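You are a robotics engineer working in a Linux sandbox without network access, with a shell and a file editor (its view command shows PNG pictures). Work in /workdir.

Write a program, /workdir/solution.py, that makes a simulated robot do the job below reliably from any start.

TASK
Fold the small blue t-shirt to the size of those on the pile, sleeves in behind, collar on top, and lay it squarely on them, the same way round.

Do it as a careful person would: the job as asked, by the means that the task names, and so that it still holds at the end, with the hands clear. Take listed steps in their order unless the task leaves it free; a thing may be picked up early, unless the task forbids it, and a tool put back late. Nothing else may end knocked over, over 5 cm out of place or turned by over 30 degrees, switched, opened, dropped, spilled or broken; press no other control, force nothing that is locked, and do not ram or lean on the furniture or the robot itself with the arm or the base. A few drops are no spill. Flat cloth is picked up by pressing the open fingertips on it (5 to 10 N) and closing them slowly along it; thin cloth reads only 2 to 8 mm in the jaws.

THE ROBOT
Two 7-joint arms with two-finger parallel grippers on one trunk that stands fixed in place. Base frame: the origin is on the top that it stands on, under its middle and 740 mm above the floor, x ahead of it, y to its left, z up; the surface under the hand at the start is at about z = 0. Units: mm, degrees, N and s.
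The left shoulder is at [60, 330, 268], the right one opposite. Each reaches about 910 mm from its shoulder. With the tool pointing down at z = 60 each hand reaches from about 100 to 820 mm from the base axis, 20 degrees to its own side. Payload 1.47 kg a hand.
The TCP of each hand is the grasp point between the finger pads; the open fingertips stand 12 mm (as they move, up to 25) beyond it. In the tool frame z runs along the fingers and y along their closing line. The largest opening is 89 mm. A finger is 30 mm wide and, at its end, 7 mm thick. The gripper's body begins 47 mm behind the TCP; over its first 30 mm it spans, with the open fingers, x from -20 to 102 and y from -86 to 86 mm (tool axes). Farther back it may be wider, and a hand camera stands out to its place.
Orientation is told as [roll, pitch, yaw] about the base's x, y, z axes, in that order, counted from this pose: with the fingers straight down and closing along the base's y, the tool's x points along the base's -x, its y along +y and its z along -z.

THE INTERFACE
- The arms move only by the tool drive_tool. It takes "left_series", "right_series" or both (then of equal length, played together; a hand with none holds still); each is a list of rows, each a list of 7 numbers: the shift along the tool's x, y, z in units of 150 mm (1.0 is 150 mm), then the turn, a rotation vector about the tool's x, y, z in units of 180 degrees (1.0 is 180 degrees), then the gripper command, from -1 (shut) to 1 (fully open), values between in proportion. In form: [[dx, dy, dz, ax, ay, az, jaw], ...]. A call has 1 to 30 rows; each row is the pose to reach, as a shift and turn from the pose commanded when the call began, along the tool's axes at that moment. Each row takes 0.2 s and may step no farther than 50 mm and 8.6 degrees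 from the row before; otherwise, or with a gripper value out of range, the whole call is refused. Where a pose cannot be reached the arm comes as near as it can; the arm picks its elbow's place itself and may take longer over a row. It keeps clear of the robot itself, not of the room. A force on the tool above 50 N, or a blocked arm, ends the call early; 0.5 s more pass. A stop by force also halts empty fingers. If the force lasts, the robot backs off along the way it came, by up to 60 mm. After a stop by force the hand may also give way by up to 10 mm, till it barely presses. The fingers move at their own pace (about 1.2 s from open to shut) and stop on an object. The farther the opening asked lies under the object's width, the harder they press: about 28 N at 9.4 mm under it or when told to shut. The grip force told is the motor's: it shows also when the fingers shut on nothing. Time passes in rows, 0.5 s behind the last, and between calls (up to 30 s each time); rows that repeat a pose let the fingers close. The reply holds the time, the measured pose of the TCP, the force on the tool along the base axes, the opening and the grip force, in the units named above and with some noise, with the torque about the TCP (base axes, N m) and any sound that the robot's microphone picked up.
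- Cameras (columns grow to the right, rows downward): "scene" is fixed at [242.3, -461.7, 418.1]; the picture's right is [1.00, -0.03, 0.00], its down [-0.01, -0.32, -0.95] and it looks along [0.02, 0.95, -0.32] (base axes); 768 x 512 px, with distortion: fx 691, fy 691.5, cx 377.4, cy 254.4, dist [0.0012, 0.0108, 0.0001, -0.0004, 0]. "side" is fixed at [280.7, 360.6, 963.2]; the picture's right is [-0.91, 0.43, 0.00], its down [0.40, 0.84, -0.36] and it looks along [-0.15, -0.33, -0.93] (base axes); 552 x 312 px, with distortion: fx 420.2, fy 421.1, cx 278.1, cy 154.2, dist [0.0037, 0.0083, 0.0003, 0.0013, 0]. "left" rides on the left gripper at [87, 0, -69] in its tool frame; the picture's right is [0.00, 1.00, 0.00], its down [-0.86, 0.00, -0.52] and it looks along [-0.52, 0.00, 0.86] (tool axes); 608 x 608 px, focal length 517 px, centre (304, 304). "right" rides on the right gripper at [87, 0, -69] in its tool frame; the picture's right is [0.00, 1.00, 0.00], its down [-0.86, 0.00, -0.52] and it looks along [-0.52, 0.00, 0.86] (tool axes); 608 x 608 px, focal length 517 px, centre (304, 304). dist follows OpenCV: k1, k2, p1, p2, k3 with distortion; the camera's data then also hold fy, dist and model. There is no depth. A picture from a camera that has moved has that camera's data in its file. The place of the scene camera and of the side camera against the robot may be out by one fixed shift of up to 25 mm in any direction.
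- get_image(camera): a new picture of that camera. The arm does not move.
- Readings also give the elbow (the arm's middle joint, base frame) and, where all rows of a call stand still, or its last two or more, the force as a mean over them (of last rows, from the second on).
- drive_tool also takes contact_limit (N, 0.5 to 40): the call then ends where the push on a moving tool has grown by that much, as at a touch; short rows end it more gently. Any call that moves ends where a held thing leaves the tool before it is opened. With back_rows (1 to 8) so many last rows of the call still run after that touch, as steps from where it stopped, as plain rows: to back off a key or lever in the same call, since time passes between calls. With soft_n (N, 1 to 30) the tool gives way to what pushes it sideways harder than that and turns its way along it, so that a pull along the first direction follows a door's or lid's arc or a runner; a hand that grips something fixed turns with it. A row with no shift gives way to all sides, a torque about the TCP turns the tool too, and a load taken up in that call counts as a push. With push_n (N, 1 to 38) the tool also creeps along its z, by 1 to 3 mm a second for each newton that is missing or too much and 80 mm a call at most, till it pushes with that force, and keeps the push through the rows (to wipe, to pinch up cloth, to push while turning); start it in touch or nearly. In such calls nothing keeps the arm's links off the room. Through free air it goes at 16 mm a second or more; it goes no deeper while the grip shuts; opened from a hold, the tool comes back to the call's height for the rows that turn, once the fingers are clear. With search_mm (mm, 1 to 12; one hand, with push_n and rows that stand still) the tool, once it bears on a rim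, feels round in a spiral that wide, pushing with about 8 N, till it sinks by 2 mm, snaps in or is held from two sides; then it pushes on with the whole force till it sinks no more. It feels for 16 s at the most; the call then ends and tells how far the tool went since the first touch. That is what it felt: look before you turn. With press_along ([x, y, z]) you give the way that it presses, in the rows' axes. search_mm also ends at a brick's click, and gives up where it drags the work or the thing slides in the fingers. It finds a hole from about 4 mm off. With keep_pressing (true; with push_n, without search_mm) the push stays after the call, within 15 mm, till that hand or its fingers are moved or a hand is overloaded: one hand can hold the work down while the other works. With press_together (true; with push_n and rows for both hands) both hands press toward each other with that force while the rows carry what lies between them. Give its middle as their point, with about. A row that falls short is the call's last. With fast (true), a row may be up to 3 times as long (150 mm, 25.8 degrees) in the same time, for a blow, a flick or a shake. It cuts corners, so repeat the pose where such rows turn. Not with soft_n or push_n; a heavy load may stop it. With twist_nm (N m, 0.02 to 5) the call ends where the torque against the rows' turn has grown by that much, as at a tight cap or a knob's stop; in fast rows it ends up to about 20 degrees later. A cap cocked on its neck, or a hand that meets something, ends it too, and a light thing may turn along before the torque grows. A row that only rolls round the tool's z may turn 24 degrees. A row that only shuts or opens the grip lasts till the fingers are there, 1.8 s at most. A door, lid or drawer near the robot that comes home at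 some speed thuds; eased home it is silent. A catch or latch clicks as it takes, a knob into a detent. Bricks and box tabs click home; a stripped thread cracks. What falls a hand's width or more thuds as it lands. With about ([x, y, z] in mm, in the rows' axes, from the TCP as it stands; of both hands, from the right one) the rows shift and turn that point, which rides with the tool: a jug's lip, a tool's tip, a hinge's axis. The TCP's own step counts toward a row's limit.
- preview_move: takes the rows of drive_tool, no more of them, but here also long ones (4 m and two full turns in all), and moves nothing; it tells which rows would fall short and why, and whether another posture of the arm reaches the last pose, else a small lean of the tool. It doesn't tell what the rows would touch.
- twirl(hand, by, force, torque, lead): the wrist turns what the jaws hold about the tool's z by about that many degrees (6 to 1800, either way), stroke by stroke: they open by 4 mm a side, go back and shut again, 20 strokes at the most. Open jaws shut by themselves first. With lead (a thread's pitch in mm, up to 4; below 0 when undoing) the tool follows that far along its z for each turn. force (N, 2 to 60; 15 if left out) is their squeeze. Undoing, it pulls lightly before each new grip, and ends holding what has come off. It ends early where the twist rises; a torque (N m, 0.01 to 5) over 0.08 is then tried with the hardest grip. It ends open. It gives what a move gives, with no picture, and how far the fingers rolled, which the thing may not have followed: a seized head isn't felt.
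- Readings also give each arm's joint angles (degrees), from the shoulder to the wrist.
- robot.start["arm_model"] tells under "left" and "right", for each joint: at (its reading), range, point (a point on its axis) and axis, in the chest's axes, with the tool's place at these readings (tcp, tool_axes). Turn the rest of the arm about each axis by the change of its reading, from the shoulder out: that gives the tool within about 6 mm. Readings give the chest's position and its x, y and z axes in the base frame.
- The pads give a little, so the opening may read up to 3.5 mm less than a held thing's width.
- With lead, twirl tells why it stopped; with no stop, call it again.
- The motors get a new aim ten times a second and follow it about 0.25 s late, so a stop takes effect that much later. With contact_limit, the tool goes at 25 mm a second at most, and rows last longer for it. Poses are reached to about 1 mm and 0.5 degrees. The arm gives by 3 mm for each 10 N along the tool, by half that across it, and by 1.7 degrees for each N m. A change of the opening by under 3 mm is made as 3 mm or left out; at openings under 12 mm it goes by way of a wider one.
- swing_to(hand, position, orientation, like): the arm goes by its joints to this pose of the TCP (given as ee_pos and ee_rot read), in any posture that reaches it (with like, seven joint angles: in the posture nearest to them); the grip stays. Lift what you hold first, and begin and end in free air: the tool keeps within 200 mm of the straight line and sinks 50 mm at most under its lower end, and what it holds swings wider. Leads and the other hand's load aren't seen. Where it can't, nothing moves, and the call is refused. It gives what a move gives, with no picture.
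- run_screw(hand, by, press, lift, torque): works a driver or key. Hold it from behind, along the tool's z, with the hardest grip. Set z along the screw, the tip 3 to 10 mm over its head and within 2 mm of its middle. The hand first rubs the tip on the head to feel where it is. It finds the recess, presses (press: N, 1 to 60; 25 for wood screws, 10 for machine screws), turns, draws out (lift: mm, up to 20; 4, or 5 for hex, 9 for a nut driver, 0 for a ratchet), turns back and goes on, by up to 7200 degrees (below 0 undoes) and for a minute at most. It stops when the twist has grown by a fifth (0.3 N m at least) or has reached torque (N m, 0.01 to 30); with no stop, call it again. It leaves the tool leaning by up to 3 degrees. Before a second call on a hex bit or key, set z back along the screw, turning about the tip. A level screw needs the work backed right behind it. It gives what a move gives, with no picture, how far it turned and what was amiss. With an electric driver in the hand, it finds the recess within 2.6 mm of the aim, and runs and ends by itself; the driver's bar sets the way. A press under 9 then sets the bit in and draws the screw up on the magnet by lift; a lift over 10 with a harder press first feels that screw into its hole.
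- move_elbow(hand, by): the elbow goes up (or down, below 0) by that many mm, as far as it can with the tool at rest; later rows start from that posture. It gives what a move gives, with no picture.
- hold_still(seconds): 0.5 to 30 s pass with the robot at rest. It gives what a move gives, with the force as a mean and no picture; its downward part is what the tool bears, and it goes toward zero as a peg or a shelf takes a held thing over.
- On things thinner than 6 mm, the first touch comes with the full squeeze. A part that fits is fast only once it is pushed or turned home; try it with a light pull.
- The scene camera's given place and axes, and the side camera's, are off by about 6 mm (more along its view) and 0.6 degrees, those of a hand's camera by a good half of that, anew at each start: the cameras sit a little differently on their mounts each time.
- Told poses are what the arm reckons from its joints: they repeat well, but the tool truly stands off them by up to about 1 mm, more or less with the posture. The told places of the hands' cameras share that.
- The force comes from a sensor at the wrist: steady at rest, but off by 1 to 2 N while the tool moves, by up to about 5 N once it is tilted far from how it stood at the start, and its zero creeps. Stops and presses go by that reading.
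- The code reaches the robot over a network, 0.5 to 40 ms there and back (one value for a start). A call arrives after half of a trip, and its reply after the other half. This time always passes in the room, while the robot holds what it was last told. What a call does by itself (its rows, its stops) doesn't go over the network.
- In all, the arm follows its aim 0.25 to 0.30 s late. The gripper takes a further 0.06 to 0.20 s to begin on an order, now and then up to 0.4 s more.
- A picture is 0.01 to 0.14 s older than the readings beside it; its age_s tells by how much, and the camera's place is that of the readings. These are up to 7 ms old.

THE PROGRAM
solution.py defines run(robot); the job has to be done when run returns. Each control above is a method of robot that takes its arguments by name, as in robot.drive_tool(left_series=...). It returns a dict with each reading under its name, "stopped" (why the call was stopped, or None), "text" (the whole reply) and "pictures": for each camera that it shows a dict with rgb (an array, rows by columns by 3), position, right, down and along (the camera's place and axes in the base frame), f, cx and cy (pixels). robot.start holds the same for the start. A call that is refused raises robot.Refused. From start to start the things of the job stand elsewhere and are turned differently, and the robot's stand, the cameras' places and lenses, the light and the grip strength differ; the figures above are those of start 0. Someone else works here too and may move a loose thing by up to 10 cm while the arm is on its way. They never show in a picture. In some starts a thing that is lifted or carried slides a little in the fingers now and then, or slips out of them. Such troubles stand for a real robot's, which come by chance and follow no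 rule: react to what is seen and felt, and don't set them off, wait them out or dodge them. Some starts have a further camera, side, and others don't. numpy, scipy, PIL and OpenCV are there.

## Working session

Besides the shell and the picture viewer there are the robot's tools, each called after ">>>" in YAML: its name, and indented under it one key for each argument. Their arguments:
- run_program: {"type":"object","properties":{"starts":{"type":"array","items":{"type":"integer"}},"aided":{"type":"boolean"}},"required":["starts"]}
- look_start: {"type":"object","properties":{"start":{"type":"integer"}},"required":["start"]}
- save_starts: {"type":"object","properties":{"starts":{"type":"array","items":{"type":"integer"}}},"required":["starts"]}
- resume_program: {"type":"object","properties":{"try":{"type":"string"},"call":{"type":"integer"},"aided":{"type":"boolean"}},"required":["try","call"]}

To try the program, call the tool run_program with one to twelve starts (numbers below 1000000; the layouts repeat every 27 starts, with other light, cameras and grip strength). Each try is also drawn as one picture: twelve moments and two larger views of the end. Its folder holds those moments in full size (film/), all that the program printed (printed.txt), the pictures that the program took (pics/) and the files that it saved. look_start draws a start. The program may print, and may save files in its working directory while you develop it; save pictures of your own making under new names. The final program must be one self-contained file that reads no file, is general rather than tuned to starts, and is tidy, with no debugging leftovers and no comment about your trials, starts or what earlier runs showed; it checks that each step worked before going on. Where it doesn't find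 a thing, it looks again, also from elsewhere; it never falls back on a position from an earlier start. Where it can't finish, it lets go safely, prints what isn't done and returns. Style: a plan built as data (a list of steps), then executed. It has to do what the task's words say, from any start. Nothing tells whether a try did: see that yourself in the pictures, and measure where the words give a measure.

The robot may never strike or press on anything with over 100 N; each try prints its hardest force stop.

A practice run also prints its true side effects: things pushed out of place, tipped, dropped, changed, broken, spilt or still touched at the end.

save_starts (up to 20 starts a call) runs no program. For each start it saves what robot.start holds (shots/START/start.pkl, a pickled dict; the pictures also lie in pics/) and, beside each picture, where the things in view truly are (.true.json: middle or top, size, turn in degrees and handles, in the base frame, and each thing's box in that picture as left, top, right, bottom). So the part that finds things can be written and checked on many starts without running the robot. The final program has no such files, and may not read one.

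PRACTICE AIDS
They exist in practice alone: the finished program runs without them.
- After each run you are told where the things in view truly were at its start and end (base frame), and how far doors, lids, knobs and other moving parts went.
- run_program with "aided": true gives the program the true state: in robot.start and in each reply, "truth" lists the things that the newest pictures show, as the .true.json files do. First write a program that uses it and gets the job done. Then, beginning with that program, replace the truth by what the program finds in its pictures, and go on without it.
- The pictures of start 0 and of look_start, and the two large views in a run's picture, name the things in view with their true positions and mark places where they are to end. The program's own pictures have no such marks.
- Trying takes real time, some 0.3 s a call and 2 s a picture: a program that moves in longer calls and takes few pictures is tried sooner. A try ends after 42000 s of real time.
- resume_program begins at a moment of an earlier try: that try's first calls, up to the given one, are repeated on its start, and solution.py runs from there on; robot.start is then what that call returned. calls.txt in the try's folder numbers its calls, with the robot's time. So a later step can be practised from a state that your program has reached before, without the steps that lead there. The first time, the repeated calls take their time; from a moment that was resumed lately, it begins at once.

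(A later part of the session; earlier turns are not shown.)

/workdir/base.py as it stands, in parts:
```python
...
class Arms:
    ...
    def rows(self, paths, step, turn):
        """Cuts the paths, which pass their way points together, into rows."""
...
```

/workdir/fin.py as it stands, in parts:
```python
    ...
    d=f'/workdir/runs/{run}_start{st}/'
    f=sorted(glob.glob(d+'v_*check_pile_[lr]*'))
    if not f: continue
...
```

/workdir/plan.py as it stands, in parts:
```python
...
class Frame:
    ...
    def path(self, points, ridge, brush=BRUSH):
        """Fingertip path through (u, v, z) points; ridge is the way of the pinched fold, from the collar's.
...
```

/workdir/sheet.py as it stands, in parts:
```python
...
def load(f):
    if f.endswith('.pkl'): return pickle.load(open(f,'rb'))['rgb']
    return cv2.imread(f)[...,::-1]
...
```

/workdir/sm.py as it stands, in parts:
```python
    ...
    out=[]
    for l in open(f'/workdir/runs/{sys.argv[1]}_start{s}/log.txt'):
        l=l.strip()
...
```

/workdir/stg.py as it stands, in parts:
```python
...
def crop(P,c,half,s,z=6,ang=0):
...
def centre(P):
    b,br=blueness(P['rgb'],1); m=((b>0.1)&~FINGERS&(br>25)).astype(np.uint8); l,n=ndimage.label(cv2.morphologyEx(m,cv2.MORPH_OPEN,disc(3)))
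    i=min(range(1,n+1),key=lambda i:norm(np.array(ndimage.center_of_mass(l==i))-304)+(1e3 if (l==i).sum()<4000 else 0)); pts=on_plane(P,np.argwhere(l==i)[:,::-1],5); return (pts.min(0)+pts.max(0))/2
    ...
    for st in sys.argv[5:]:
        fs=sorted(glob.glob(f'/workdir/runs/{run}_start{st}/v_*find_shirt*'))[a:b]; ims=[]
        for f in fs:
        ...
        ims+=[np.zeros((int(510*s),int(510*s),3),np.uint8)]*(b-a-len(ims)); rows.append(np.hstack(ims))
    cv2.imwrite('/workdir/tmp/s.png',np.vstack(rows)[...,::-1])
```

```bash
cd /workdir; cat > tmp/t2.py <<'EOF'
import sys; sys.path.insert(0,'/workdir')
from stg import *
cols=[]
for a in sys.argv[1:]:
    run,st=a.split(':'); d=f'/workdir/runs/{run}_start{st}/'
    fs=sorted(glob.glob(d+'v_*find_shirt*')+glob.glob(d+'v_*look_[lr]*')); col=[]
    fin=sorted(glob.glob(d+'v_*check_pile_[lr]*')+glob.glob(d+'v_*stack_[lr]*'))
    for f in fs[-3:][::2]+fin[-1:]:
        P=pickle.load(open(f,'rb')); im=crop(P,centre(P),(170,150),0.72,80 if f in fin else 10); cv2.putText(im,f"{a} #{f.split('/')[-1][2:5]}",(4,14),0,0.5,(255,0,0),1); col.append(im)
    while len(col)<3: col.append(col[0]*0)
    cols.append(np.vstack(col))
cv2.imwrite('/workdir/tmp/s.png',np.hstack(cols)[...,::-1])
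EOF
rm -f tmp/s.png; python3 tmp/t2.py 015:11 015:18 015:22 015:5 015:9 016:22 016:5 012:22 012:24; python3 sm.py 015 10 11 18 22 5 9 | cut -c1-700
```

```text
10 | | | s0.31u m41.31/-56.0 T F11 (4.0 6.5) L280 s0.36u m18.16/-2.0 H0 F11 (3.7 3.7) L234 s0.39d m3.44/-60.0 H180 F25 (2.8 3.1) L269 s0.46d m1.48/26.0 H0 F8 (3.7 3.7) L243 s0.6d m0.7/36.0 | F25 (5.3 3.1) | F25 (2.5 3.1) | F25 (3.1 4.3) | F25 (2.5 4.0) P 184.0 221.0 0.95 4.8 | F25 (4.3) P 182.0 233.0 0.94 6.0 | F-16 (4.3 5.6) !!left hand  (row 2: the arm is stretched; short by 58.0 mm and 0.0 degrees) <<the hands do not get where they should.>> !!left hand  (row 1: the arm is stretched; short by 21.0 mm and 0.0 degrees)
11 | | | s0.29u m43.4/-52.0 T F8 (3.6 6.7) L276 s0.57u m7.92/-6.0 H0 F8 (3.6 3.6) L267 s0.63d m0.64/56.0 | F22 (2.0 3.1) | NOWAY:-280:inf F13 (2.5) F25 (2.8) | F14 (3.1 3.9) | F2 (2.0 2.5) P 186.0 231.0 0.91 6.3 | F25 (3.1) P 188.0 241.0 0.89 1.0 | F12 (0.0 4.8) MISS P 188.0 238.0 0.9 2.6 F6 (3.6 4.5) FINAL [25.7 -9. ] 25.4
18 | | | s0.25u m43.19/-64.0 T F12 (3.9 4.3) L284 s0.33u m18.16/-50.0 H0 F12 (4.3 3.1) L320 !!left hand  (row 3: joint 3, 7 at its end (1 is at the shoulder); short by 3.0 mm and 1.0 degrees) s0.59d m1.74/68.0 H0 F12 (3.5 3.9) L266 s0.64d m0.76/44.0 | F25 (3.9 3.9) | F25 (2.3 3.1) | F25 (2.7 3.9) | F24 (3.5 4.7) P 180.0 223.0 0.94 6.1 | F25 (3.5) P 180.0 239.0 0.93 4.3 | F-3 (5.9 3.5) !!left hand  (row 4: the arm would meet the robot's body; short by 10.0 mm and 8.0 degrees) FINAL [ 14.8 -27.1] 22.2
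22 | | | s0.29u m43.13/-60.0 T F12 (4.4 6.8) L264 s0.47u m18.16/-20.0 H0 F12 (3.1 3.7) L267 s0.66d m0.45/52.0 | F25 (2.7 3.7) | F25 (2.7 2.4) | F25 (2.7 3.7) | F22 (2.4 2.7) P 180.0 223.0 0.93 3.0 | F25 (4.4) P 182.0 235.0 0.92 5.6 | F15 (6.1 5.4) FINAL [-0.1 -5.2] 16.0
5 | | | s0.28u m43.24/-54.0 T F4 (4.0 6.5) L264 s0.41u m18.16/-14.0 H0 F4 (2.1 2.5) L274 s0.55d m0.56/24.0 | F25 (2.9 2.9) | NOWAY:-131:inf F25 (2.9) F25 (2.9) | F17 (2.9 2.5) | F14 (2.1 3.2) P 198.0 225.0 0.92 4.9 | F22 (4.0) P 196.0 237.0 0.92 1.5 | F13 (3.6 7.2) FINAL [ 25.1 -17.3] 31.6
9 | | | s0.29u m43.38/-52.0 T F11 (4.4 6.8) L267 s0.5u m18.16/-8.0 H0 F11 (2.8 2.4) L277 s0.71d m0.39/66.0 | | NOWAY:-158:inf F22 (2.8) F25 (4.0) | F10 (2.4 2.8) | F-4 (2.8 2.8) P 204.0 219.0 0.92 3.3 | F25 (4.0) P 202.0 227.0 0.92 3.7 | F20 (3.2 4.8) FINAL [ 18.1 -14.4] 30.6
```

View /workdir/tmp/s.png

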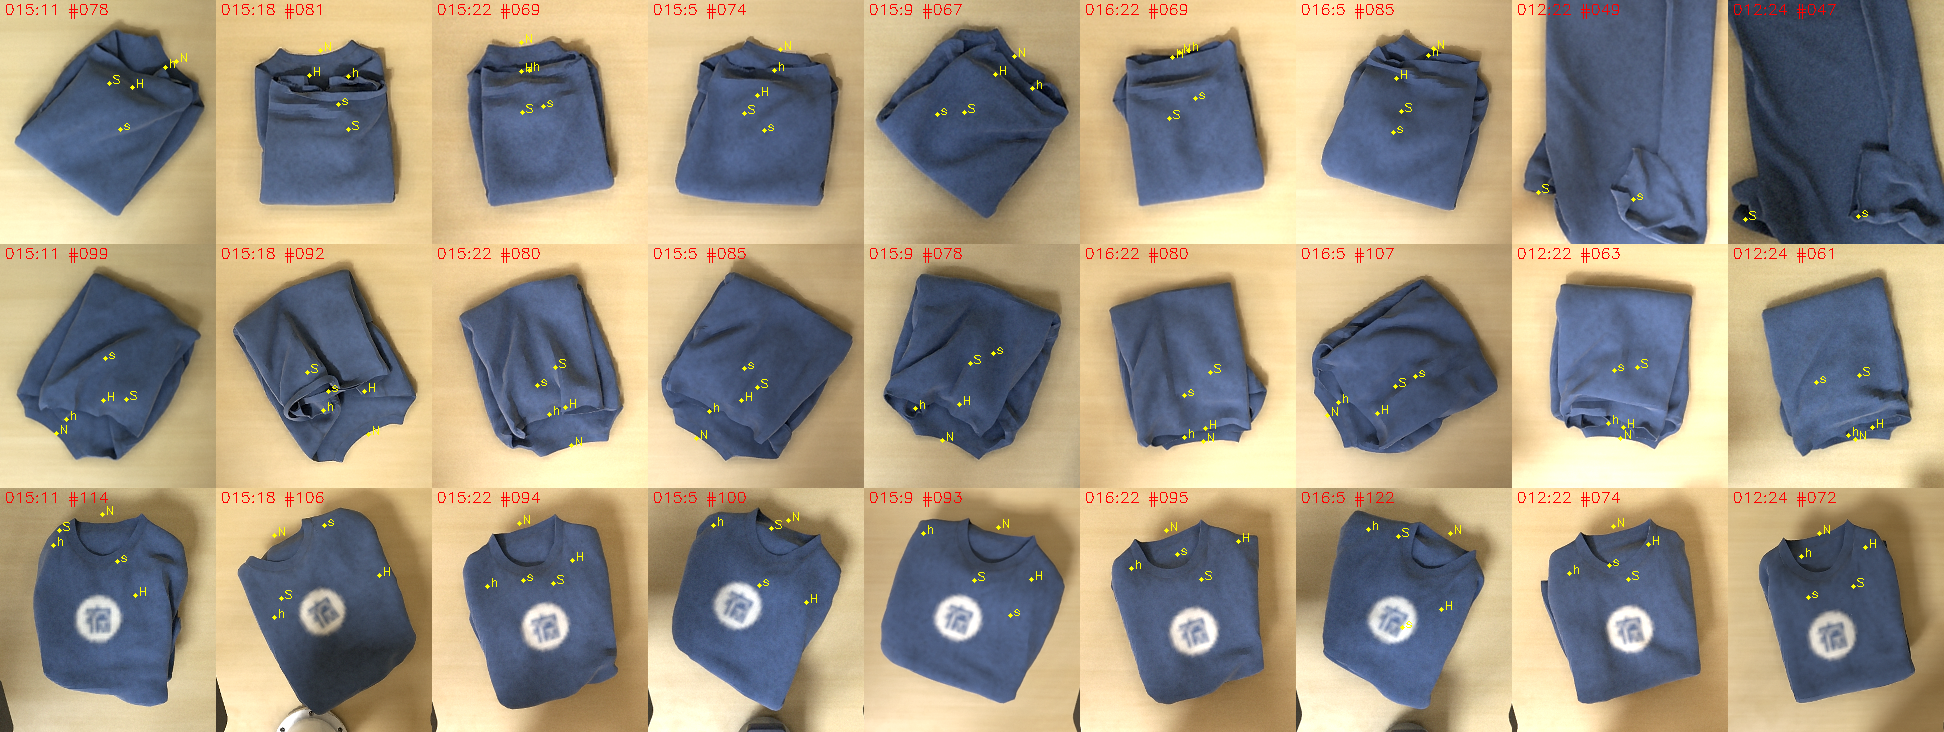

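```bash
cd /workdir; sed -n '/def site(/,/def fold_side/p' runs/012_start22/solution.py | sed -n '/class Job/,$p' | sed -n '/def spread/,$p' | head -10; grep -n "def " runs/012_start22/solution.py | sed -n '/Job\|survey/,$p' | head -40; sed -n '/    def spread/,/    def fold_side/p' runs/012_start22/solution.py | cut -c1-200 | head -90; for s in $(ls runs | grep ^012 | sed 's/.*start//'); do echo $s $(grep -E "^(SITE|SETBACK|HEM|TIPS|STEP)" runs/012_start$s/log.txt | cut -c1-44 | tr '\n' ';' | cut -c1-420); done
```

```text
    def spread(self):
        """Lifts the shirt by two ends and lays it out, until it lies flat and face down, with its collar toward the robot."""
        laid = by_hem = None
        for lays in range(VAR.get('lays', 4) + 1):
            self.find_shirt(CLOSE if self.patch is None else HIGH, 5.0)
            self.frame, misfit = lying_open(self.patch)
            if self.print_shows or misfit < 2:
                self.face_up = self.print_shows
            profile = Profile(self.patch, self.frame)
            sleeves = min(profile.side(side, np.arange(50, 216, 2.0)).max() for side in (1, -1)) - HALF_WIDTH
905:    def survey(self):
932:    def spread(self):
963:    def sideways(self, left, right, side):
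967:        def merit(frame):
976:    def lay_out_by_tips(self, ring):
978:        def merit(pair):
990:    def lay_out_by_edge(self, edge, is_hem):
1006:    def lay_out(self, lay, paths, widest):
1022:    def draw_sleeves(self):
1037:    def fold_side(self, side):
1050:    def report(self):
1054:    def fold_hem(self):
1065:    def stack(self):
1091:def run(robot):
1104:def print(*a, **k):
1107:    def __init__(s, robot):
1109:    def caller(s):
1113:    def shirt(s):
1116:    def __getattr__(s, name):
1117:        def call(**k):
1139:def run(robot):
    def spread(self):
        """Lifts the shirt by two ends and lays it out, until it lies flat and face down, with its collar toward the robot."""
        laid = by_hem = None
        for lays in range(VAR.get('lays', 4) + 1):
            self.find_shirt(CLOSE if self.patch is None else HIGH, 5.0)
            self.frame, misfit = lying_open(self.patch)
            if self.print_shows or misfit < 2:
                self.face_up = self.print_shows
            profile = Profile(self.patch, self.frame)
            sleeves = min(profile.side(side, np.arange(50, 216, 2.0)).max() for side in (1, -1)) - HALF_WIDTH
            print('STATE', self.patch.sum() * 4, 'up' if self.face_up else 'down', self.print_shows, self.frame.origin, round(self.frame.angle), 'misfit', round(misfit, 2), 'sleeves', sleeves)
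            placed = abs(wrap(self.frame.angle - self.site.angle)) < 40 and min(folding_merit(self.room, self.frame)) > TOO_TIGHT + 4
            if misfit < 1 and placed and not self.face_up and (sleeves > 22 or lays > 2):
                return
            if lays == VAR.get('lays', 4):
                break
            ring = outline(self.patch)
            hems = [(a, b) for _, a, b in straight_edges(ring) if not laid or laid.frame.from_table((a + b) / 2)[1] < 200]
            if misfit < 2 and not (by_hem and lays % 2):
                edge, by_hem = end_corners(ring, self.frame.axes[1]), True
            elif hems and not by_hem:
                edge, by_hem = hems[0], True
            elif laid and lays % 5:
                edge, by_hem = end_corners(ring, -laid.frame.axes[1]), not by_hem
            else:
                edge, by_hem = None, False
            laid = edge and self.lay_out_by_edge(edge, by_hem)
            if not laid:
                laid, by_hem = self.lay_out_by_tips(ring), False
        raise Setback("the shirt does not lie flat")

    def sideways(self, left, right, side):
        """A short lay across the robot's front, after which either hand can take either corner of the far edge."""
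        main = Lay(self.site, -1, FULL_LAY)

        def merit(frame):
            lay = Lay(frame, side, SHORT_LAY)
            return [lay.fit(self.room, left, right, every=2)[0], self.room.fit({h: p[:2] for h, p in main.lift(*lay.far_grips()).items()})[0]]
        frames = []
        for angle in (-90 * side, 90 * side):
            if not frames or min(merit(frames[0])) < 0:
                frames.append(self.room.site(SHORT_FOOTPRINT, merit, angle + np.arange(-30, 31, 15)))
        return Lay(max(frames, key=lambda frame: min(merit(frame))), side, SHORT_LAY)

    def lay_out_by_tips(self, ring):
        """Takes two tips that lie well apart."""
        def merit(pair):
            return -abs(norm(pair[0][0] - pair[1][0]) - 320) - 0.3 * (pair[0][2] + pair[1][2])
        for pair in sorted(combinations(tips(ring, widest=160), 2), key=merit, reverse=True)[:5]:
            grips = sorted((pose(place + 20 * inward, 0, heading(inward)) for place, inward, _ in pair), key=lambda p: -p[1])
            lay = self.sideways(*grips, 1)
            fitted = lay.fit(self.room, *grips)
            print('TIPS', pair[0][0], pair[1][0], lay.frame.origin, round(lay.frame.angle), fitted[0])
            if fitted[0] > TIGHT:
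                self.face_up = True
                return self.lay_out(lay, self.pinch(fitted, jaws=50, thickness=8), 400)
        raise Setback("no two ends of the shirt are within reach")

    def lay_out_by_edge(self, edge, is_hem):
        """Takes the hem or the shoulders so that the right hand has the wearer's left, or else turns the shirt half way there."""
        first, second = edge_grips(self.patch, *edge)
        grips = [first, second] if self.face_up == is_hem else [second, first]
        lay = Lay(self.site, -1, FULL_LAY)
        fitted = lay.fit(self.room, *grips)
        print('HEM', is_hem, *edge, fitted[0])
        if fitted[0] < TOO_TIGHT + 4:
            grips.sort(key=lambda p: -p[1])
            lay = self.sideways(*grips, 1)
            fitted = lay.fit(self.room, *grips)
            if fitted[0] < TIGHT:
                return None
        self.face_up ^= (grips[0] is first) == (lay.left < 0)
        return self.lay_out(lay, self.pinch(fitted), 2 * HALF_WIDTH + (10 if is_hem else 90))

    def lay_out(self, lay, paths, widest):
        """Lifts the pinched shirt, draws it taut and lays it out."""
        self.move({hand: path[:3] for hand, path in paths.items()})
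        self.check_hold(HANDS)
        width, spins = self.draw_taut(widest), {h: self.arms.at[h][3] for h in HANDS}
        spare, paths = self.room.fit(lay.paths(width), spins, pinch=False)
        while spare < 0 and width > HEM_GRIP + 10:
            width -= 20
            spare, paths = self.room.fit(lay.paths(width), spins, pinch=False)
        print('LAY', 0, round(width), spare)
        if spare < TOO_TIGHT:
            raise Setback("there is no room to lay the shirt out")
        self.put_down(paths, 48)
        self.shirt_at = lay.frame.to_table((0, 0.58 * lay.course[-1][0]))
        return lay

0 STEP find the shirt and the pile;SITE [136.4 285.7] 157.14373575804981 [18.5 ;STEP spread the shirt out face down;TIPS [258.7 278. ] [373.8 38. ] [375. 60.];HEM True [200.7 164. ] [450.8 66.1] 18.5;HEM True [459.7 -19.9] [576.5 251.1] 18.5;HEM False [295.1 435.2] [103.2 88.6] 18.5;
10 STEP find the shirt and the pile;SITE [168.2 -63.7] 182.63291413889957 [25. 2;STEP spread the shirt out face down;TIPS [365.6 5.7] [ 390.3 -257.8] [ 345. -1;HEM True [172.7 2. ] [ 423.8 -143.3] 25.0;STEP draw the sleeves out;STEP fold one side and its sleeve in;
11 STEP find the shirt and the pile;SITE [ 89.2 170.5] 184.8269488071977 [ 9.4 1;STEP spread the shirt out face down;TIPS [434.7 341.4] [463. 76.4] [398.6 123.;HEM True [192.6 210. ] [475.5 134.8] 5.27832;STEP draw the sleeves out;STEP fold one side and its sleeve in;STEP fold the other side and its sleeve in;
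12 STEP find the shirt and the pile;SITE [195. 68.8] 162.9722695743576 [21.8 2;STEP spread the shirt out face down;TIPS [251.9 120.7] [413.2 -87.8] [305.7 -28.;HEM True [170.7 108.1] [406.2 -1. ] 21.75;HEM False [366.2 201.7] [212.4 -15.1] 21.75;HEM True [384.4 211.2] [174.7 32. ] 21.75;
15 STEP find the shirt and the pile;SITE [152.6 -66.6] 236.64274974675814 [14.2 ;STEP spread the shirt out face down;TIPS [132.7 213.7] [229.8 -37.3] [268.2 251.;HEM True [449.2 184.1] [177.1 258.2] -16.055;STEP draw the sleeves out;STEP fold one side and its sleeve in;STEP fold the other side and its sleeve in;STEP fold the hem up;
18 STEP find the shirt and the pile;SITE [213.2 78.3] 183.1526727291016 [25. 2;STEP spread the shirt out face down;TIPS [383.6 -78.9] [228.6 109.6] [348.4 -19.;HEM True [219.6 44.3] [433. 184.4] 10.8017;HEM False [322.4 209.5] [289.6 27.7] 25.0;HEM True [319.4 192.5] [322.6 -83.4] 25.0;
21 STEP find the shirt and the pile;SITE [150.2 50.3] 181.20161118190424 [25. 2;STEP spread the shirt out face down;TIPS [248.1 85.9] [ 398.4 -127.2] [383.3 -8;HEM True [182.6 -28. ] [462.2 -87. ] 25.0;STEP draw the sleeves out;STEP fold one side and its sleeve in;STEP fold the other side and its sleeve in;
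22 STEP find the shirt and the pile;SITE [197. 60.] 180.0 [25. 25. 25. 25.];STEP spread the shirt out face down;TIPS [287.5 202.9] [418. -25.8] [305.7 -28.;HEM True [156.4 123. ] [371.6 -67.9] 25.0;HEM True [ 622.9 -104.2] [630.6 200.6] 25.0;STEP draw the sleeves out;STEP fold one side and its sleeve in;STEP fold the other side and its sleeve in;STEP fold the hem up;STEP lay the shirt on the pile;
24 STEP find the shirt and the pile;SITE [169.4 87.4] 190.60997485491097 [25. ;STEP spread the shirt out face down;TIPS [307.3 190.7] [393.7 -62.6] [383.3 9.;HEM True [190.8 76. ] [473.4 62.6] 25.0;HEM True [621.4 12.6] [567.1 306.4] 25.0;STEP draw the sleeves out;STEP fold one side and its sleeve in;STEP fold the other side and its sleeve in;STEP fold the hem up;STEP lay the shirt on the pile;
3 STEP find the shirt and the pile;SITE [143.9 76.8] 192.2631856386808 [25. 2;STEP spread the shirt out face down;TIPS [340.7 143.2] [ 400.6 -113.7] [353.1 -3;
8 STEP find the shirt and the pile;SITE [162.2 51.2] 176.92405267512723 [25. 2;STEP spread the shirt out face down;TIPS [267.9 205.6] [373.7 -37.4] [305.7 -28.;HEM True [187.7 128. ] [428.6 3.2] 21.75;HEM False [307.7 159.6] [ 335.9 -132.4] 21.2;HEM True [184.9 140.1] [ 216.7 -112. ] 21.75;
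9 STEP find the shirt and the pile;SITE [133.1 200.1] 170.63135129823664 [21.8 ;STEP spread the shirt out face down;TIPS [368. 267.1] [487.7 27.9] [375. 30.];HEM True [201.3 140. ] [466.7 19.3] -2.9709;STEP draw the sleeves out;STEP fold one side and its sleeve in;STEP fold the other side and its sleeve in;STEP fold the hem up;STEP lay the shirt on the pile;
```

```bash
cd /workdir; cat > tmp/st5.py <<'EOF'
"""st5.py RUN scale starts: the pictures from the last cuff look to the hem fold"""
import sys; sys.path.insert(0,'/workdir')
from stg import *
run,s=sys.argv[1],float(sys.argv[2]); rows=[]; N=int(sys.argv[3])
for st in sys.argv[4:]:
    d=f'/workdir/runs/{run}_start{st}/'; L=open(d+'log.txt').read().split('\n')
    i=[k for k,l in enumerate(L) if l.startswith('STEP draw')][0]
    pics=[(k,int(l.split()[0][1:])) for k,l in enumerate(L) if ' pic find_shirt' in l]
    first=max(j for j,(k,n) in enumerate(pics) if k<i); ims=[]
    for k,n in pics[first:first+N]:
        P=pickle.load(open(glob.glob(d+f'v_{n:03d}_*')[0],'rb')); im=crop(P,centre(P),(250,250),s); cv2.putText(im,f"{st} #{n}",(4,14),0,0.5,(255,0,0),1); ims.append(im)
    rows.append(np.hstack(ims+[ims[0]*0]*(N-len(ims))))
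cv2.imwrite('/workdir/tmp/s.png',np.vstack(rows)[...,::-1])
EOF
rm -f tmp/s.png; python3 tmp/st5.py 018 0.72 5 75 56 68 71 72; grep -E "^(FRAME|SIDE|PACK)" runs/018_start75/log.txt runs/018_start56/log.txt | uniq | cut -d: -f2 | cut -c1-130 | uniq
```

```text
FRAME [630.6 -10.2] -2.1 L [123. 207. 195. 151. 151. 149. 151. 151.] R [103. 141. 189. 149. 147. 153. 155. 155.] top [31. 21.  5. 
FRAME [629.7 -12.8] -2.6 L [137. 225. 213. 159. 157. 153. 155. 151.] R [ 99. 205. 209. 157. 157. 157. 151. 153.] top [33. 23.  7. 
SIDE 1 crease 94 cuff [225. 112.] corner [155. 435.]
FRAME [625.4  -4.5] -2.6 L [107. 103.  93.  95.  93.  93.  91.  87.] R [117. 207. 215. 159. 159. 155. 153. 153.] top [33. 23.  7. 
SIDE 1 crease 94 cuff [ 95. 130.] corner [ 87. 443.]
FRAME [625.4  -4.5] -2.6 L [107. 103.  93.  95.  93.  93.  91.  87.] R [117. 207. 215. 159. 159. 155. 153. 153.] top [33. 23.  7. 
SIDE -1 crease 91 cuff [217. 136.] corner [153. 441.]
FRAME [621.1  -5.4] -2.3 L [105.  99.  89.  91.  89.  85.  81.  77.] R [101. 101.  99.  95.  91.  87.  83.  81.] top [29. 19.  7. 
SIDE -1 crease 91 cuff [101. 130.] corner [ 79. 441.]
FRAME [621.1  -5.5] -2.3 L [105.  99.  89.  91.  89.  85.  81.  77.] R [101. 101.  99.  95.  93.  87.  83.  81.] top [29. 19.  7. 
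FRAME [633.5  -1.6] 1.4 L [  83.  103.   99.   95. -299. -299. -299. -299.] R [  91.  101.   97.   93. -299. -299. -299. -299.] to
PACKET 202.0 225.0 0.9 1.5
FRAME [633.5  -1.6] 1.4 L [  83.  103.   99.   95. -299. -299. -299. -299.] R [  91.  101.   97.   93. -299. -299. -299. -299.] to
PACKET 202.0 225.0 0.9 1.5
FRAME [ 604.4 -131. ] -15.0 L [121. 193. 183. 147. 149. 151. 151. 105.] R [109. 169. 187. 155. 155. 151. 147. 149.] top [33. 21.  
FRAME [ 603.6 -130.5] -15.1 L [133. 211. 197. 153. 153. 151. 149. 105.] R [113. 203. 201. 163. 157. 151. 147. 147.] top [33. 23. 1
SIDE 1 crease 92 cuff [213.  86.] corner [150. 413.]
FRAME [ 600.2 -128.7] -16.4 L [109. 103.  89.  91.  89.  89.  85.  83.] R [123. 205. 203. 163. 159. 155. 155. 155.] top [27. 19. 1
SIDE 1 crease 92 cuff [ 93. 130.] corner [ 83. 435.]
FRAME [ 600.2 -128.7] -16.4 L [109. 103.  89.  91.  89.  89.  85.  83.] R [123. 205. 203. 163. 159. 155. 155. 155.] top [27. 19. 1
SIDE -1 crease 89 cuff [203. 116.] corner [156. 433.]
FRAME [ 597.9 -123.4] -15.2 L [105.  99.  89.  89.  87.  85.  79.  77.] R [97. 95. 89. 87. 83. 73. 69. 71.] top [29. 19.  7.  7.  
SIDE -1 crease 89 cuff [ 91. 130.] corner [ 70. 435.]
FRAME [ 597.9 -123.3] -15.2 L [105.  99.  89.  89.  87.  85.  79.  77.] R [97. 95. 89. 87. 83. 75. 69. 71.] top [29. 19.  7.  7.  
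FRAME [ 612.8 -105.7] -3.6 L [  87.  101.   95.   91. -299. -299. -299. -299.] R [  99.  101.   95.   91. -299. -299. -299. -299.]
PACKET 198.0 215.0 0.91 6.1
FRAME [ 612.8 -105.7] -3.6 L [  87.  101.   95.   91. -299. -299. -299. -299.] R [  99.  101.   95.   91. -299. -299. -299. -299.]
PACKET 198.0 215.0 0.91 6.1
```

View /workdir/tmp/s.png

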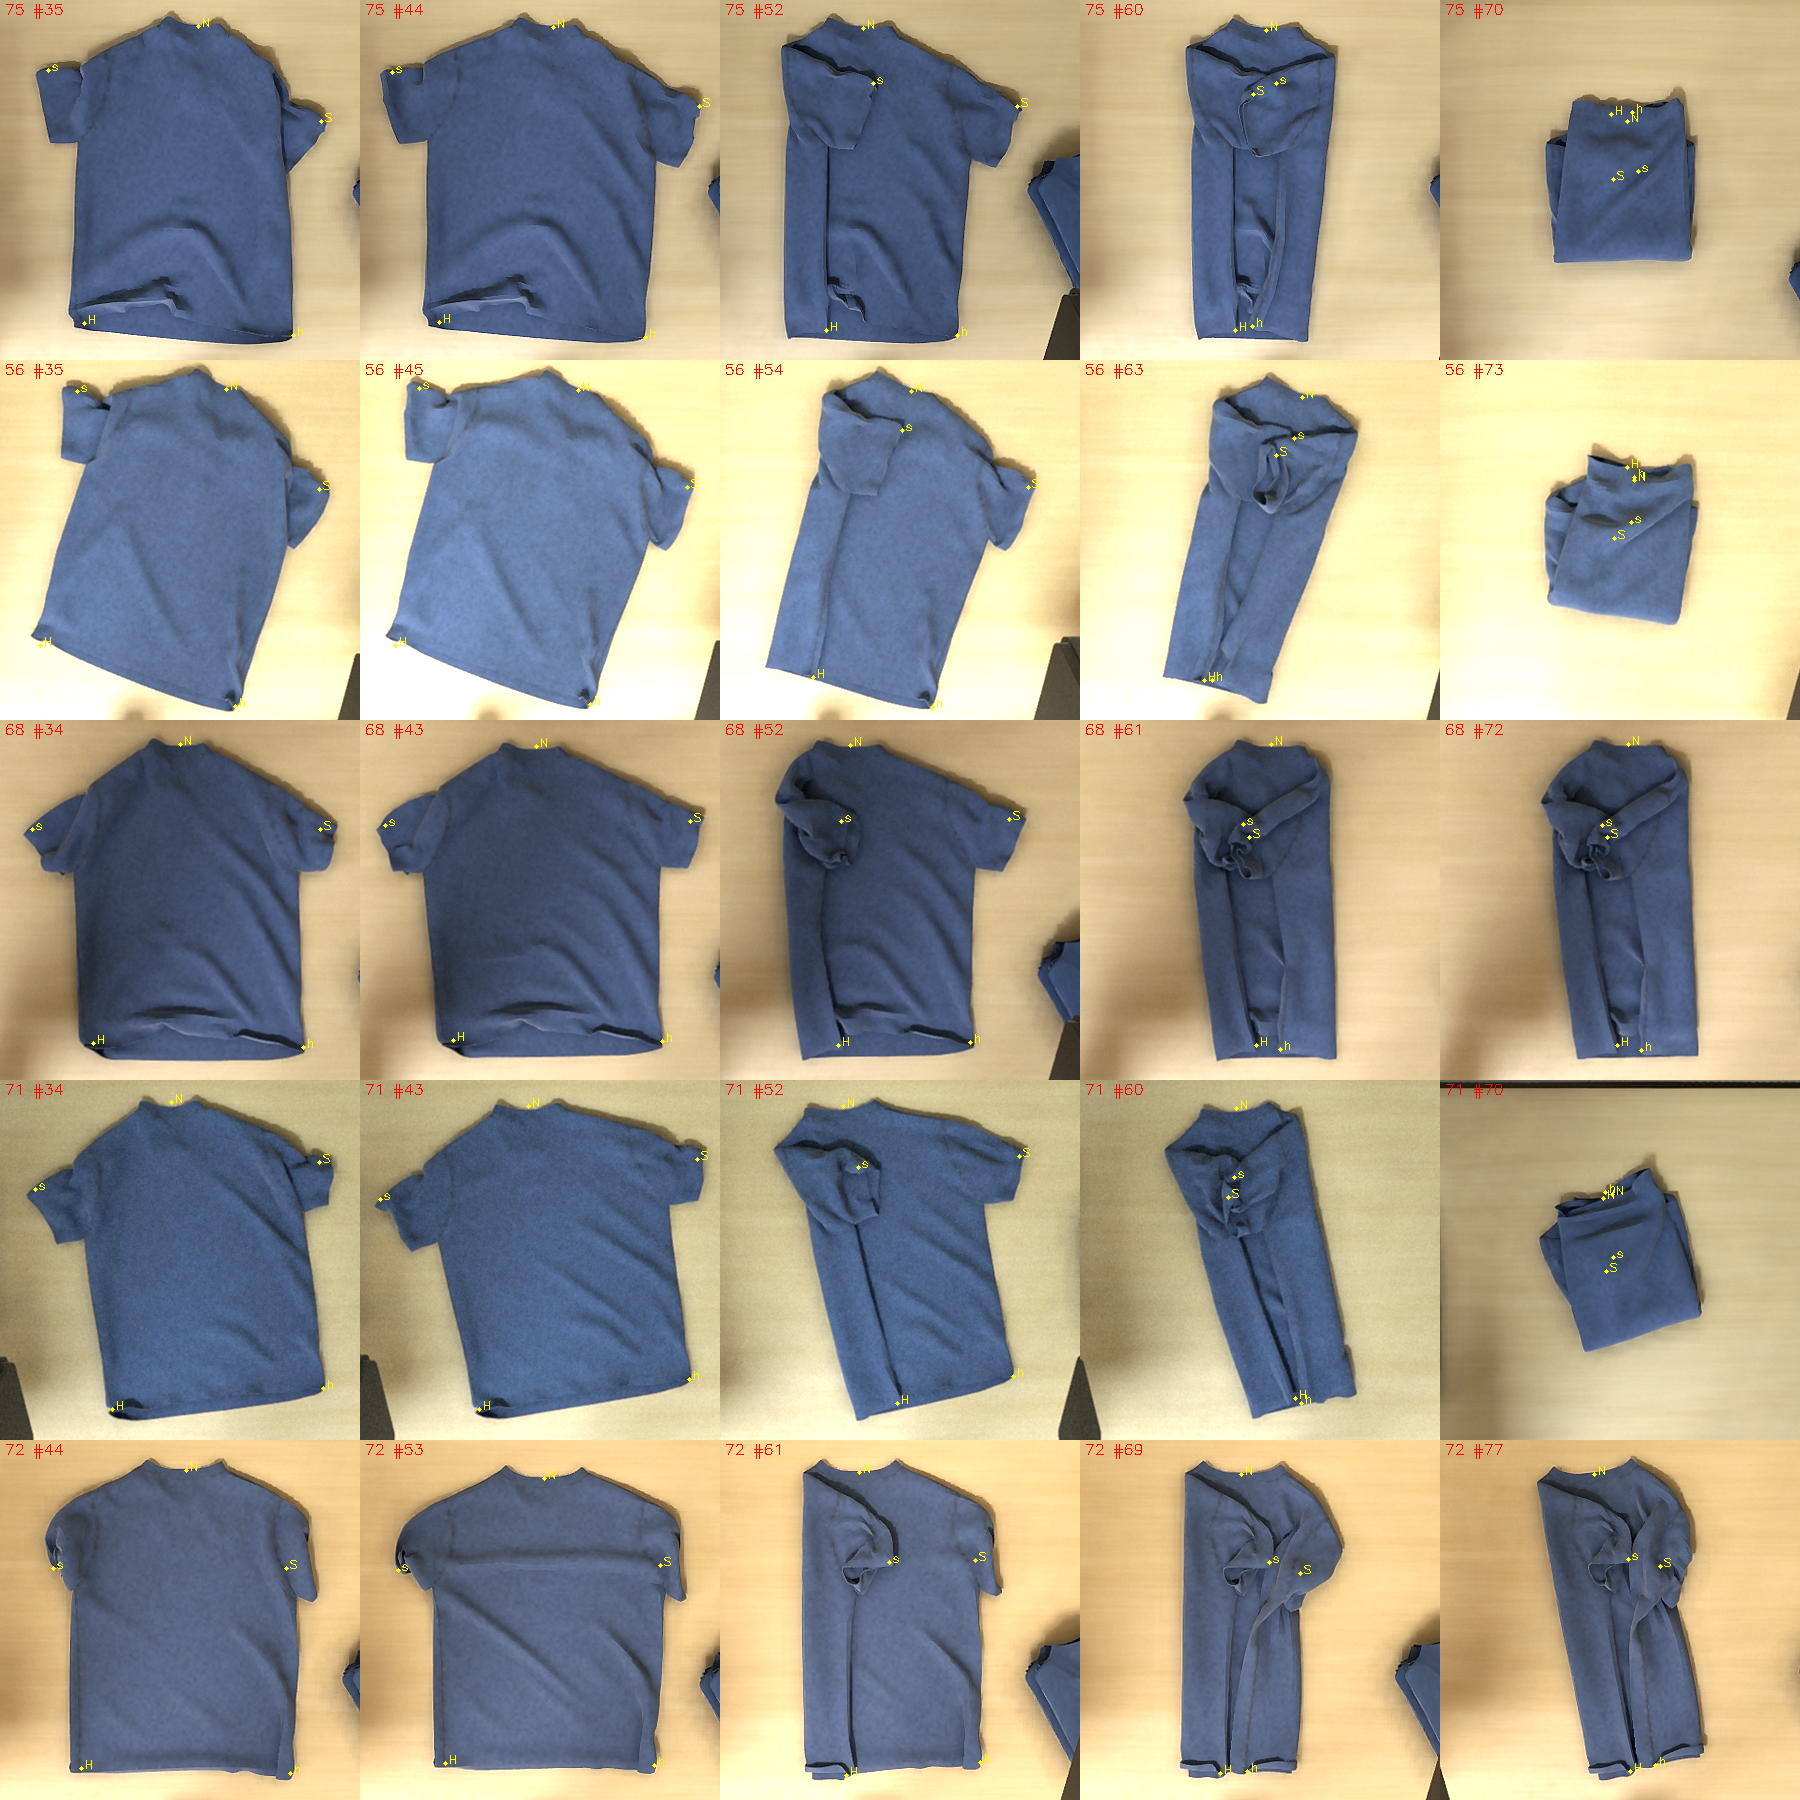

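```bash
cd /workdir; grep -B9 -A1 "^MISS" runs/018_start68/log.txt | cut -c1-230; echo; grep -B8 -A1 "^MISS" runs/016_start5/log.txt | cut -c1-230; echo; grep -B8 "^MISS" runs/015_start11/log.txt | cut -c1-230; echo; grep -hE "^#.* put_down n=20" runs/018_*/log.txt | grep -oE "F\[[^]]*\]" | paste - - | head -40
```

```text
STEP fold the hem up
FRAME [643.2  67.2] 1.7 L [ 99. 109. 103. 103.  97.  93.  87.  83.] R [85. 85. 83. 87. 87. 87. 85. 85.] top [43. 21.  7.  9.  9.  3.  1. 15. 29.] bottom [443. 441. 439. 439. 439. 437. 437. 439. 437.]
FIT 21 0.0 {'left': [[210, 115, 25, 92, 0, 4, 0], [657, 140, 48, 92, 0, 0, 30]], 'right': [[210, -10, 25, -88, 0, 3, 0], [656, 14, 52, -88, 10, 0, 30]]}
#62 [2586s t=147.6] travel n=5 l:[208 115 134.4] [-0 4 -88] F[0.0, -0.1, -0.1] o41.6 g0.1 r:[210 -12 134.7] [0 -3 92] F[0.3, -0.3, 0.1] o41.6 g0.1
      T [215 45 9] [221 79 5] [527 96 19] [509 88 28] [639 58 2] 0.52 40.0 q [-2 -57 58 158 44 72 111] [-2 -38 64 148 44 56 118]
#63 [2615s t=149.8] pinch n=3 l:[208 116 40.9] [-0 4 -88] F[-0.3, -0.2, 0.1] o41.6 g0.2 r:[210 -12 41.4] [0 -3 92] F[0.3, -0.2, 0.3] o41.6 g0.0
      T [215 45 9] [221 79 5] [527 96 19] [509 88 28] [639 58 2] 0.52 40.0 q [-6 -35 74 164 50 43 114] [-22 -24 93 152 50 34 116]
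#64 [2705s t=153.4] pinch n=5 l:[217 104 27.5] [1 2 -88] F[-0.7, 2.0, 8.7] o0.0 g23.0 r:[211 -10 27.5] [0 -3 92] F[-0.4, -1.6, 7.6] o0.0 g22.6
      T [216 45 9] [226 72 3] [527 96 19] [509 88 28] [639 58 2] 0.52 40.0 q [-12 -29 81 163 51 35 113] [-30 -23 102 152 52 31 115]
MISS the fingers catch no cloth
#65 [2737s t=155.1] let_go n=1 l:[201 128 43.2] [-1 6 -88] F[-0.3, -0.2, -0.2] o0.0 g22.6 r:[209 -11 49.2] [0 -3 92] F[0.3, 0.0, 0.0] o0.0 g23.1

#97 pic find_pile right
FIT 16 0.0 {'left': [[620, 247, 28, 34, -19, -2, 0], [155, 127, 104, 64, 0, 0, 30]], 'right': [[498, 164, 25, 34, -5, 7, 0], [100, -10, 115, 64, -15, 27, 30]]}
#98 [4088s t=214.1] travel n=5 l:[627 248 137.1] [-9 -17 -144] F[-0.1, -0.7, -0.5] o41.6 g0.0 r:[498 162 134.0] [-9 -0 -146] F[-0.6, -0.4, 0.1] o41.6 g0.1
      T [451 377 6] [437 324 7] [490 270 20] [475 298 8] [432 392 3] 0.28 48.0 q [3 42 6 71 0 86 42] [-104 -53 128 71 50 76 -11]
#99 [4109s t=215.8] pinch n=3 l:[627 248 48.3] [-9 -16 -144] F[0.1, -0.5, -0.2] o49.6 g0.1 r:[497 164 45.2] [-9 -0 -146] F[0.0, -0.2, 0.2] o50.4 g0.0
      T [451 377 6] [437 324 8] [490 270 20] [475 298 8] [432 392 3] 0.28 46.0 q [3 47 6 77 0 75 42] [-104 -60 131 74 56 68 -15]
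#100 [4210s t=219.3] pinch n=5 l:[622 246 30.1] [-9 -16 -144] F[-0.5, -1.4, 7.8] o0.0 g22.6 r:[497 166 32.3] [-10 0 -146] F[-0.5, -1.6, 7.6] o4.4 g27.9
      T [460 367 7] [442 314 12] [496 259 21] [481 290 10] [440 384 2] 0.28 46.0 q [3 47 6 80 0 71 42] [-104 -61 132 75 57 66 -15]
MISS the fingers catch no cloth
#101 [4237s t=220.3] let_go n=1 l:[617 248 50.2] [-10 -17 -145] F[0.1, -0.6, 0.4] o0.0 g22.9 r:[497 164 45.8] [-9 -0 -145] F[-0.3, 0.3, 0.0] o4.0 g28.1

#89 pic find_pile right
FIT 12 0.0 {'left': [[694, 319, 24, 56, 0, 0, 0], [281, 25, 108, 88, 0, 0, 30]], 'right': [[611, 196, 28, -118, 9, 18, 0], [276, -115, 108, -92, 0, 0, 30]]}
#90 [3906s t=204.3] travel n=6 l:[696 318 136.6] [-0 0 -124] F[0.7, 0.1, 1.8] o42.0 g0.0 r:[609 191 143.6] [0 -20 62] F[-0.3, 1.0, 1.3] o41.7 g0.1
      T [492 379 7] [523 331 20] [581 327 10] [524 298 23] [475 391 2] 0.28 44.0 q [-2 37 4 80 -3 63 58] [-113 -61 130 59 57 61 138]
#91 [3941s t=206.2] pinch n=3 l:[695 319 45.8] [0 0 -124] F[0.3, -0.2, 0.4] o49.6 g0.0 r:[609 189 49.1] [-0 -20 62] F[-0.3, 0.1, -0.3] o49.6 g0.1
      T [492 379 7] [523 331 20] [581 327 10] [524 298 23] [475 391 2] 0.29 43.0 q [-1 44 3 84 -3 52 58] [-114 -67 135 62 60 51 133]
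#92 [4100s t=210.0] pinch n=5 l:[696 320 31.9] [0 0 -124] F[-1.9, 0.0, 7.9] o0.0 g21.4 r:[614 198 28.9] [-0 -20 62] F[-1.9, -1.6, 7.2] o4.8 g28.4
      T [510 378 8] [537 324 22] [594 324 10] [539 292 25] [490 391 2] 0.28 43.0 q [-1 46 3 84 -3 50 58] [-116 -71 136 57 61 51 134]
MISS

F[0.1, -1.0, 0.6]	F[0.6, 0.7, 2.0]
F[0.3, -1.1, 0.5]	F[0.4, 0.6, 0.8]
F[0.2, -0.7, 0.6]	F[0.2, 0.6, 0.3]
F[0.1, -0.9, -0.4]	F[0.0, 0.9, 0.1]
F[0.6, -0.2, 0.7]	F[0.8, 0.8, 0.0]
F[-0.2, -0.5, 0.0]	F[-0.2, 0.5, 0.4]
F[0.1, -0.9, 0.7]	F[0.8, 0.8, 0.0]
F[0.2, -1.4, 1.1]	F[0.7, 1.6, 0.6]
F[0.5, -0.3, 0.3]	F[0.3, 0.6, 0.7]
F[1.0, -0.3, 1.1]	F[0.0, 0.6, 1.2]
F[0.5, -0.5, 0.5]	F[0.6, 0.9, 2.2]
F[0.9, -1.0, 0.9]	F[-0.2, 0.9, 0.0]
F[0.4, -1.2, 0.1]	F[-0.2, 1.1, 0.1]
F[0.2, -0.5, 1.0]	F[0.4, 0.4, 0.1]
F[-0.1, -0.9, 0.5]	F[0.5, 1.6, 0.4]
F[0.4, -1.2, 0.0]	F[-0.3, 1.5, 0.0]
F[0.4, -1.3, -0.1]	F[0.1, 1.7, -0.1]
F[-0.1, -1.5, -0.5]	F[-0.2, 1.5, 0.9]
F[0.3, -0.9, 0.4]	F[-0.3, 1.3, 0.1]
F[0.7, -1.6, 1.9]	F[-0.6, 1.0, 1.1]
F[0.3, -0.8, 0.3]	F[0.4, 0.8, 2.0]
F[0.1, -0.9, 0.1]	F[-0.3, 0.8, 1.0]
```

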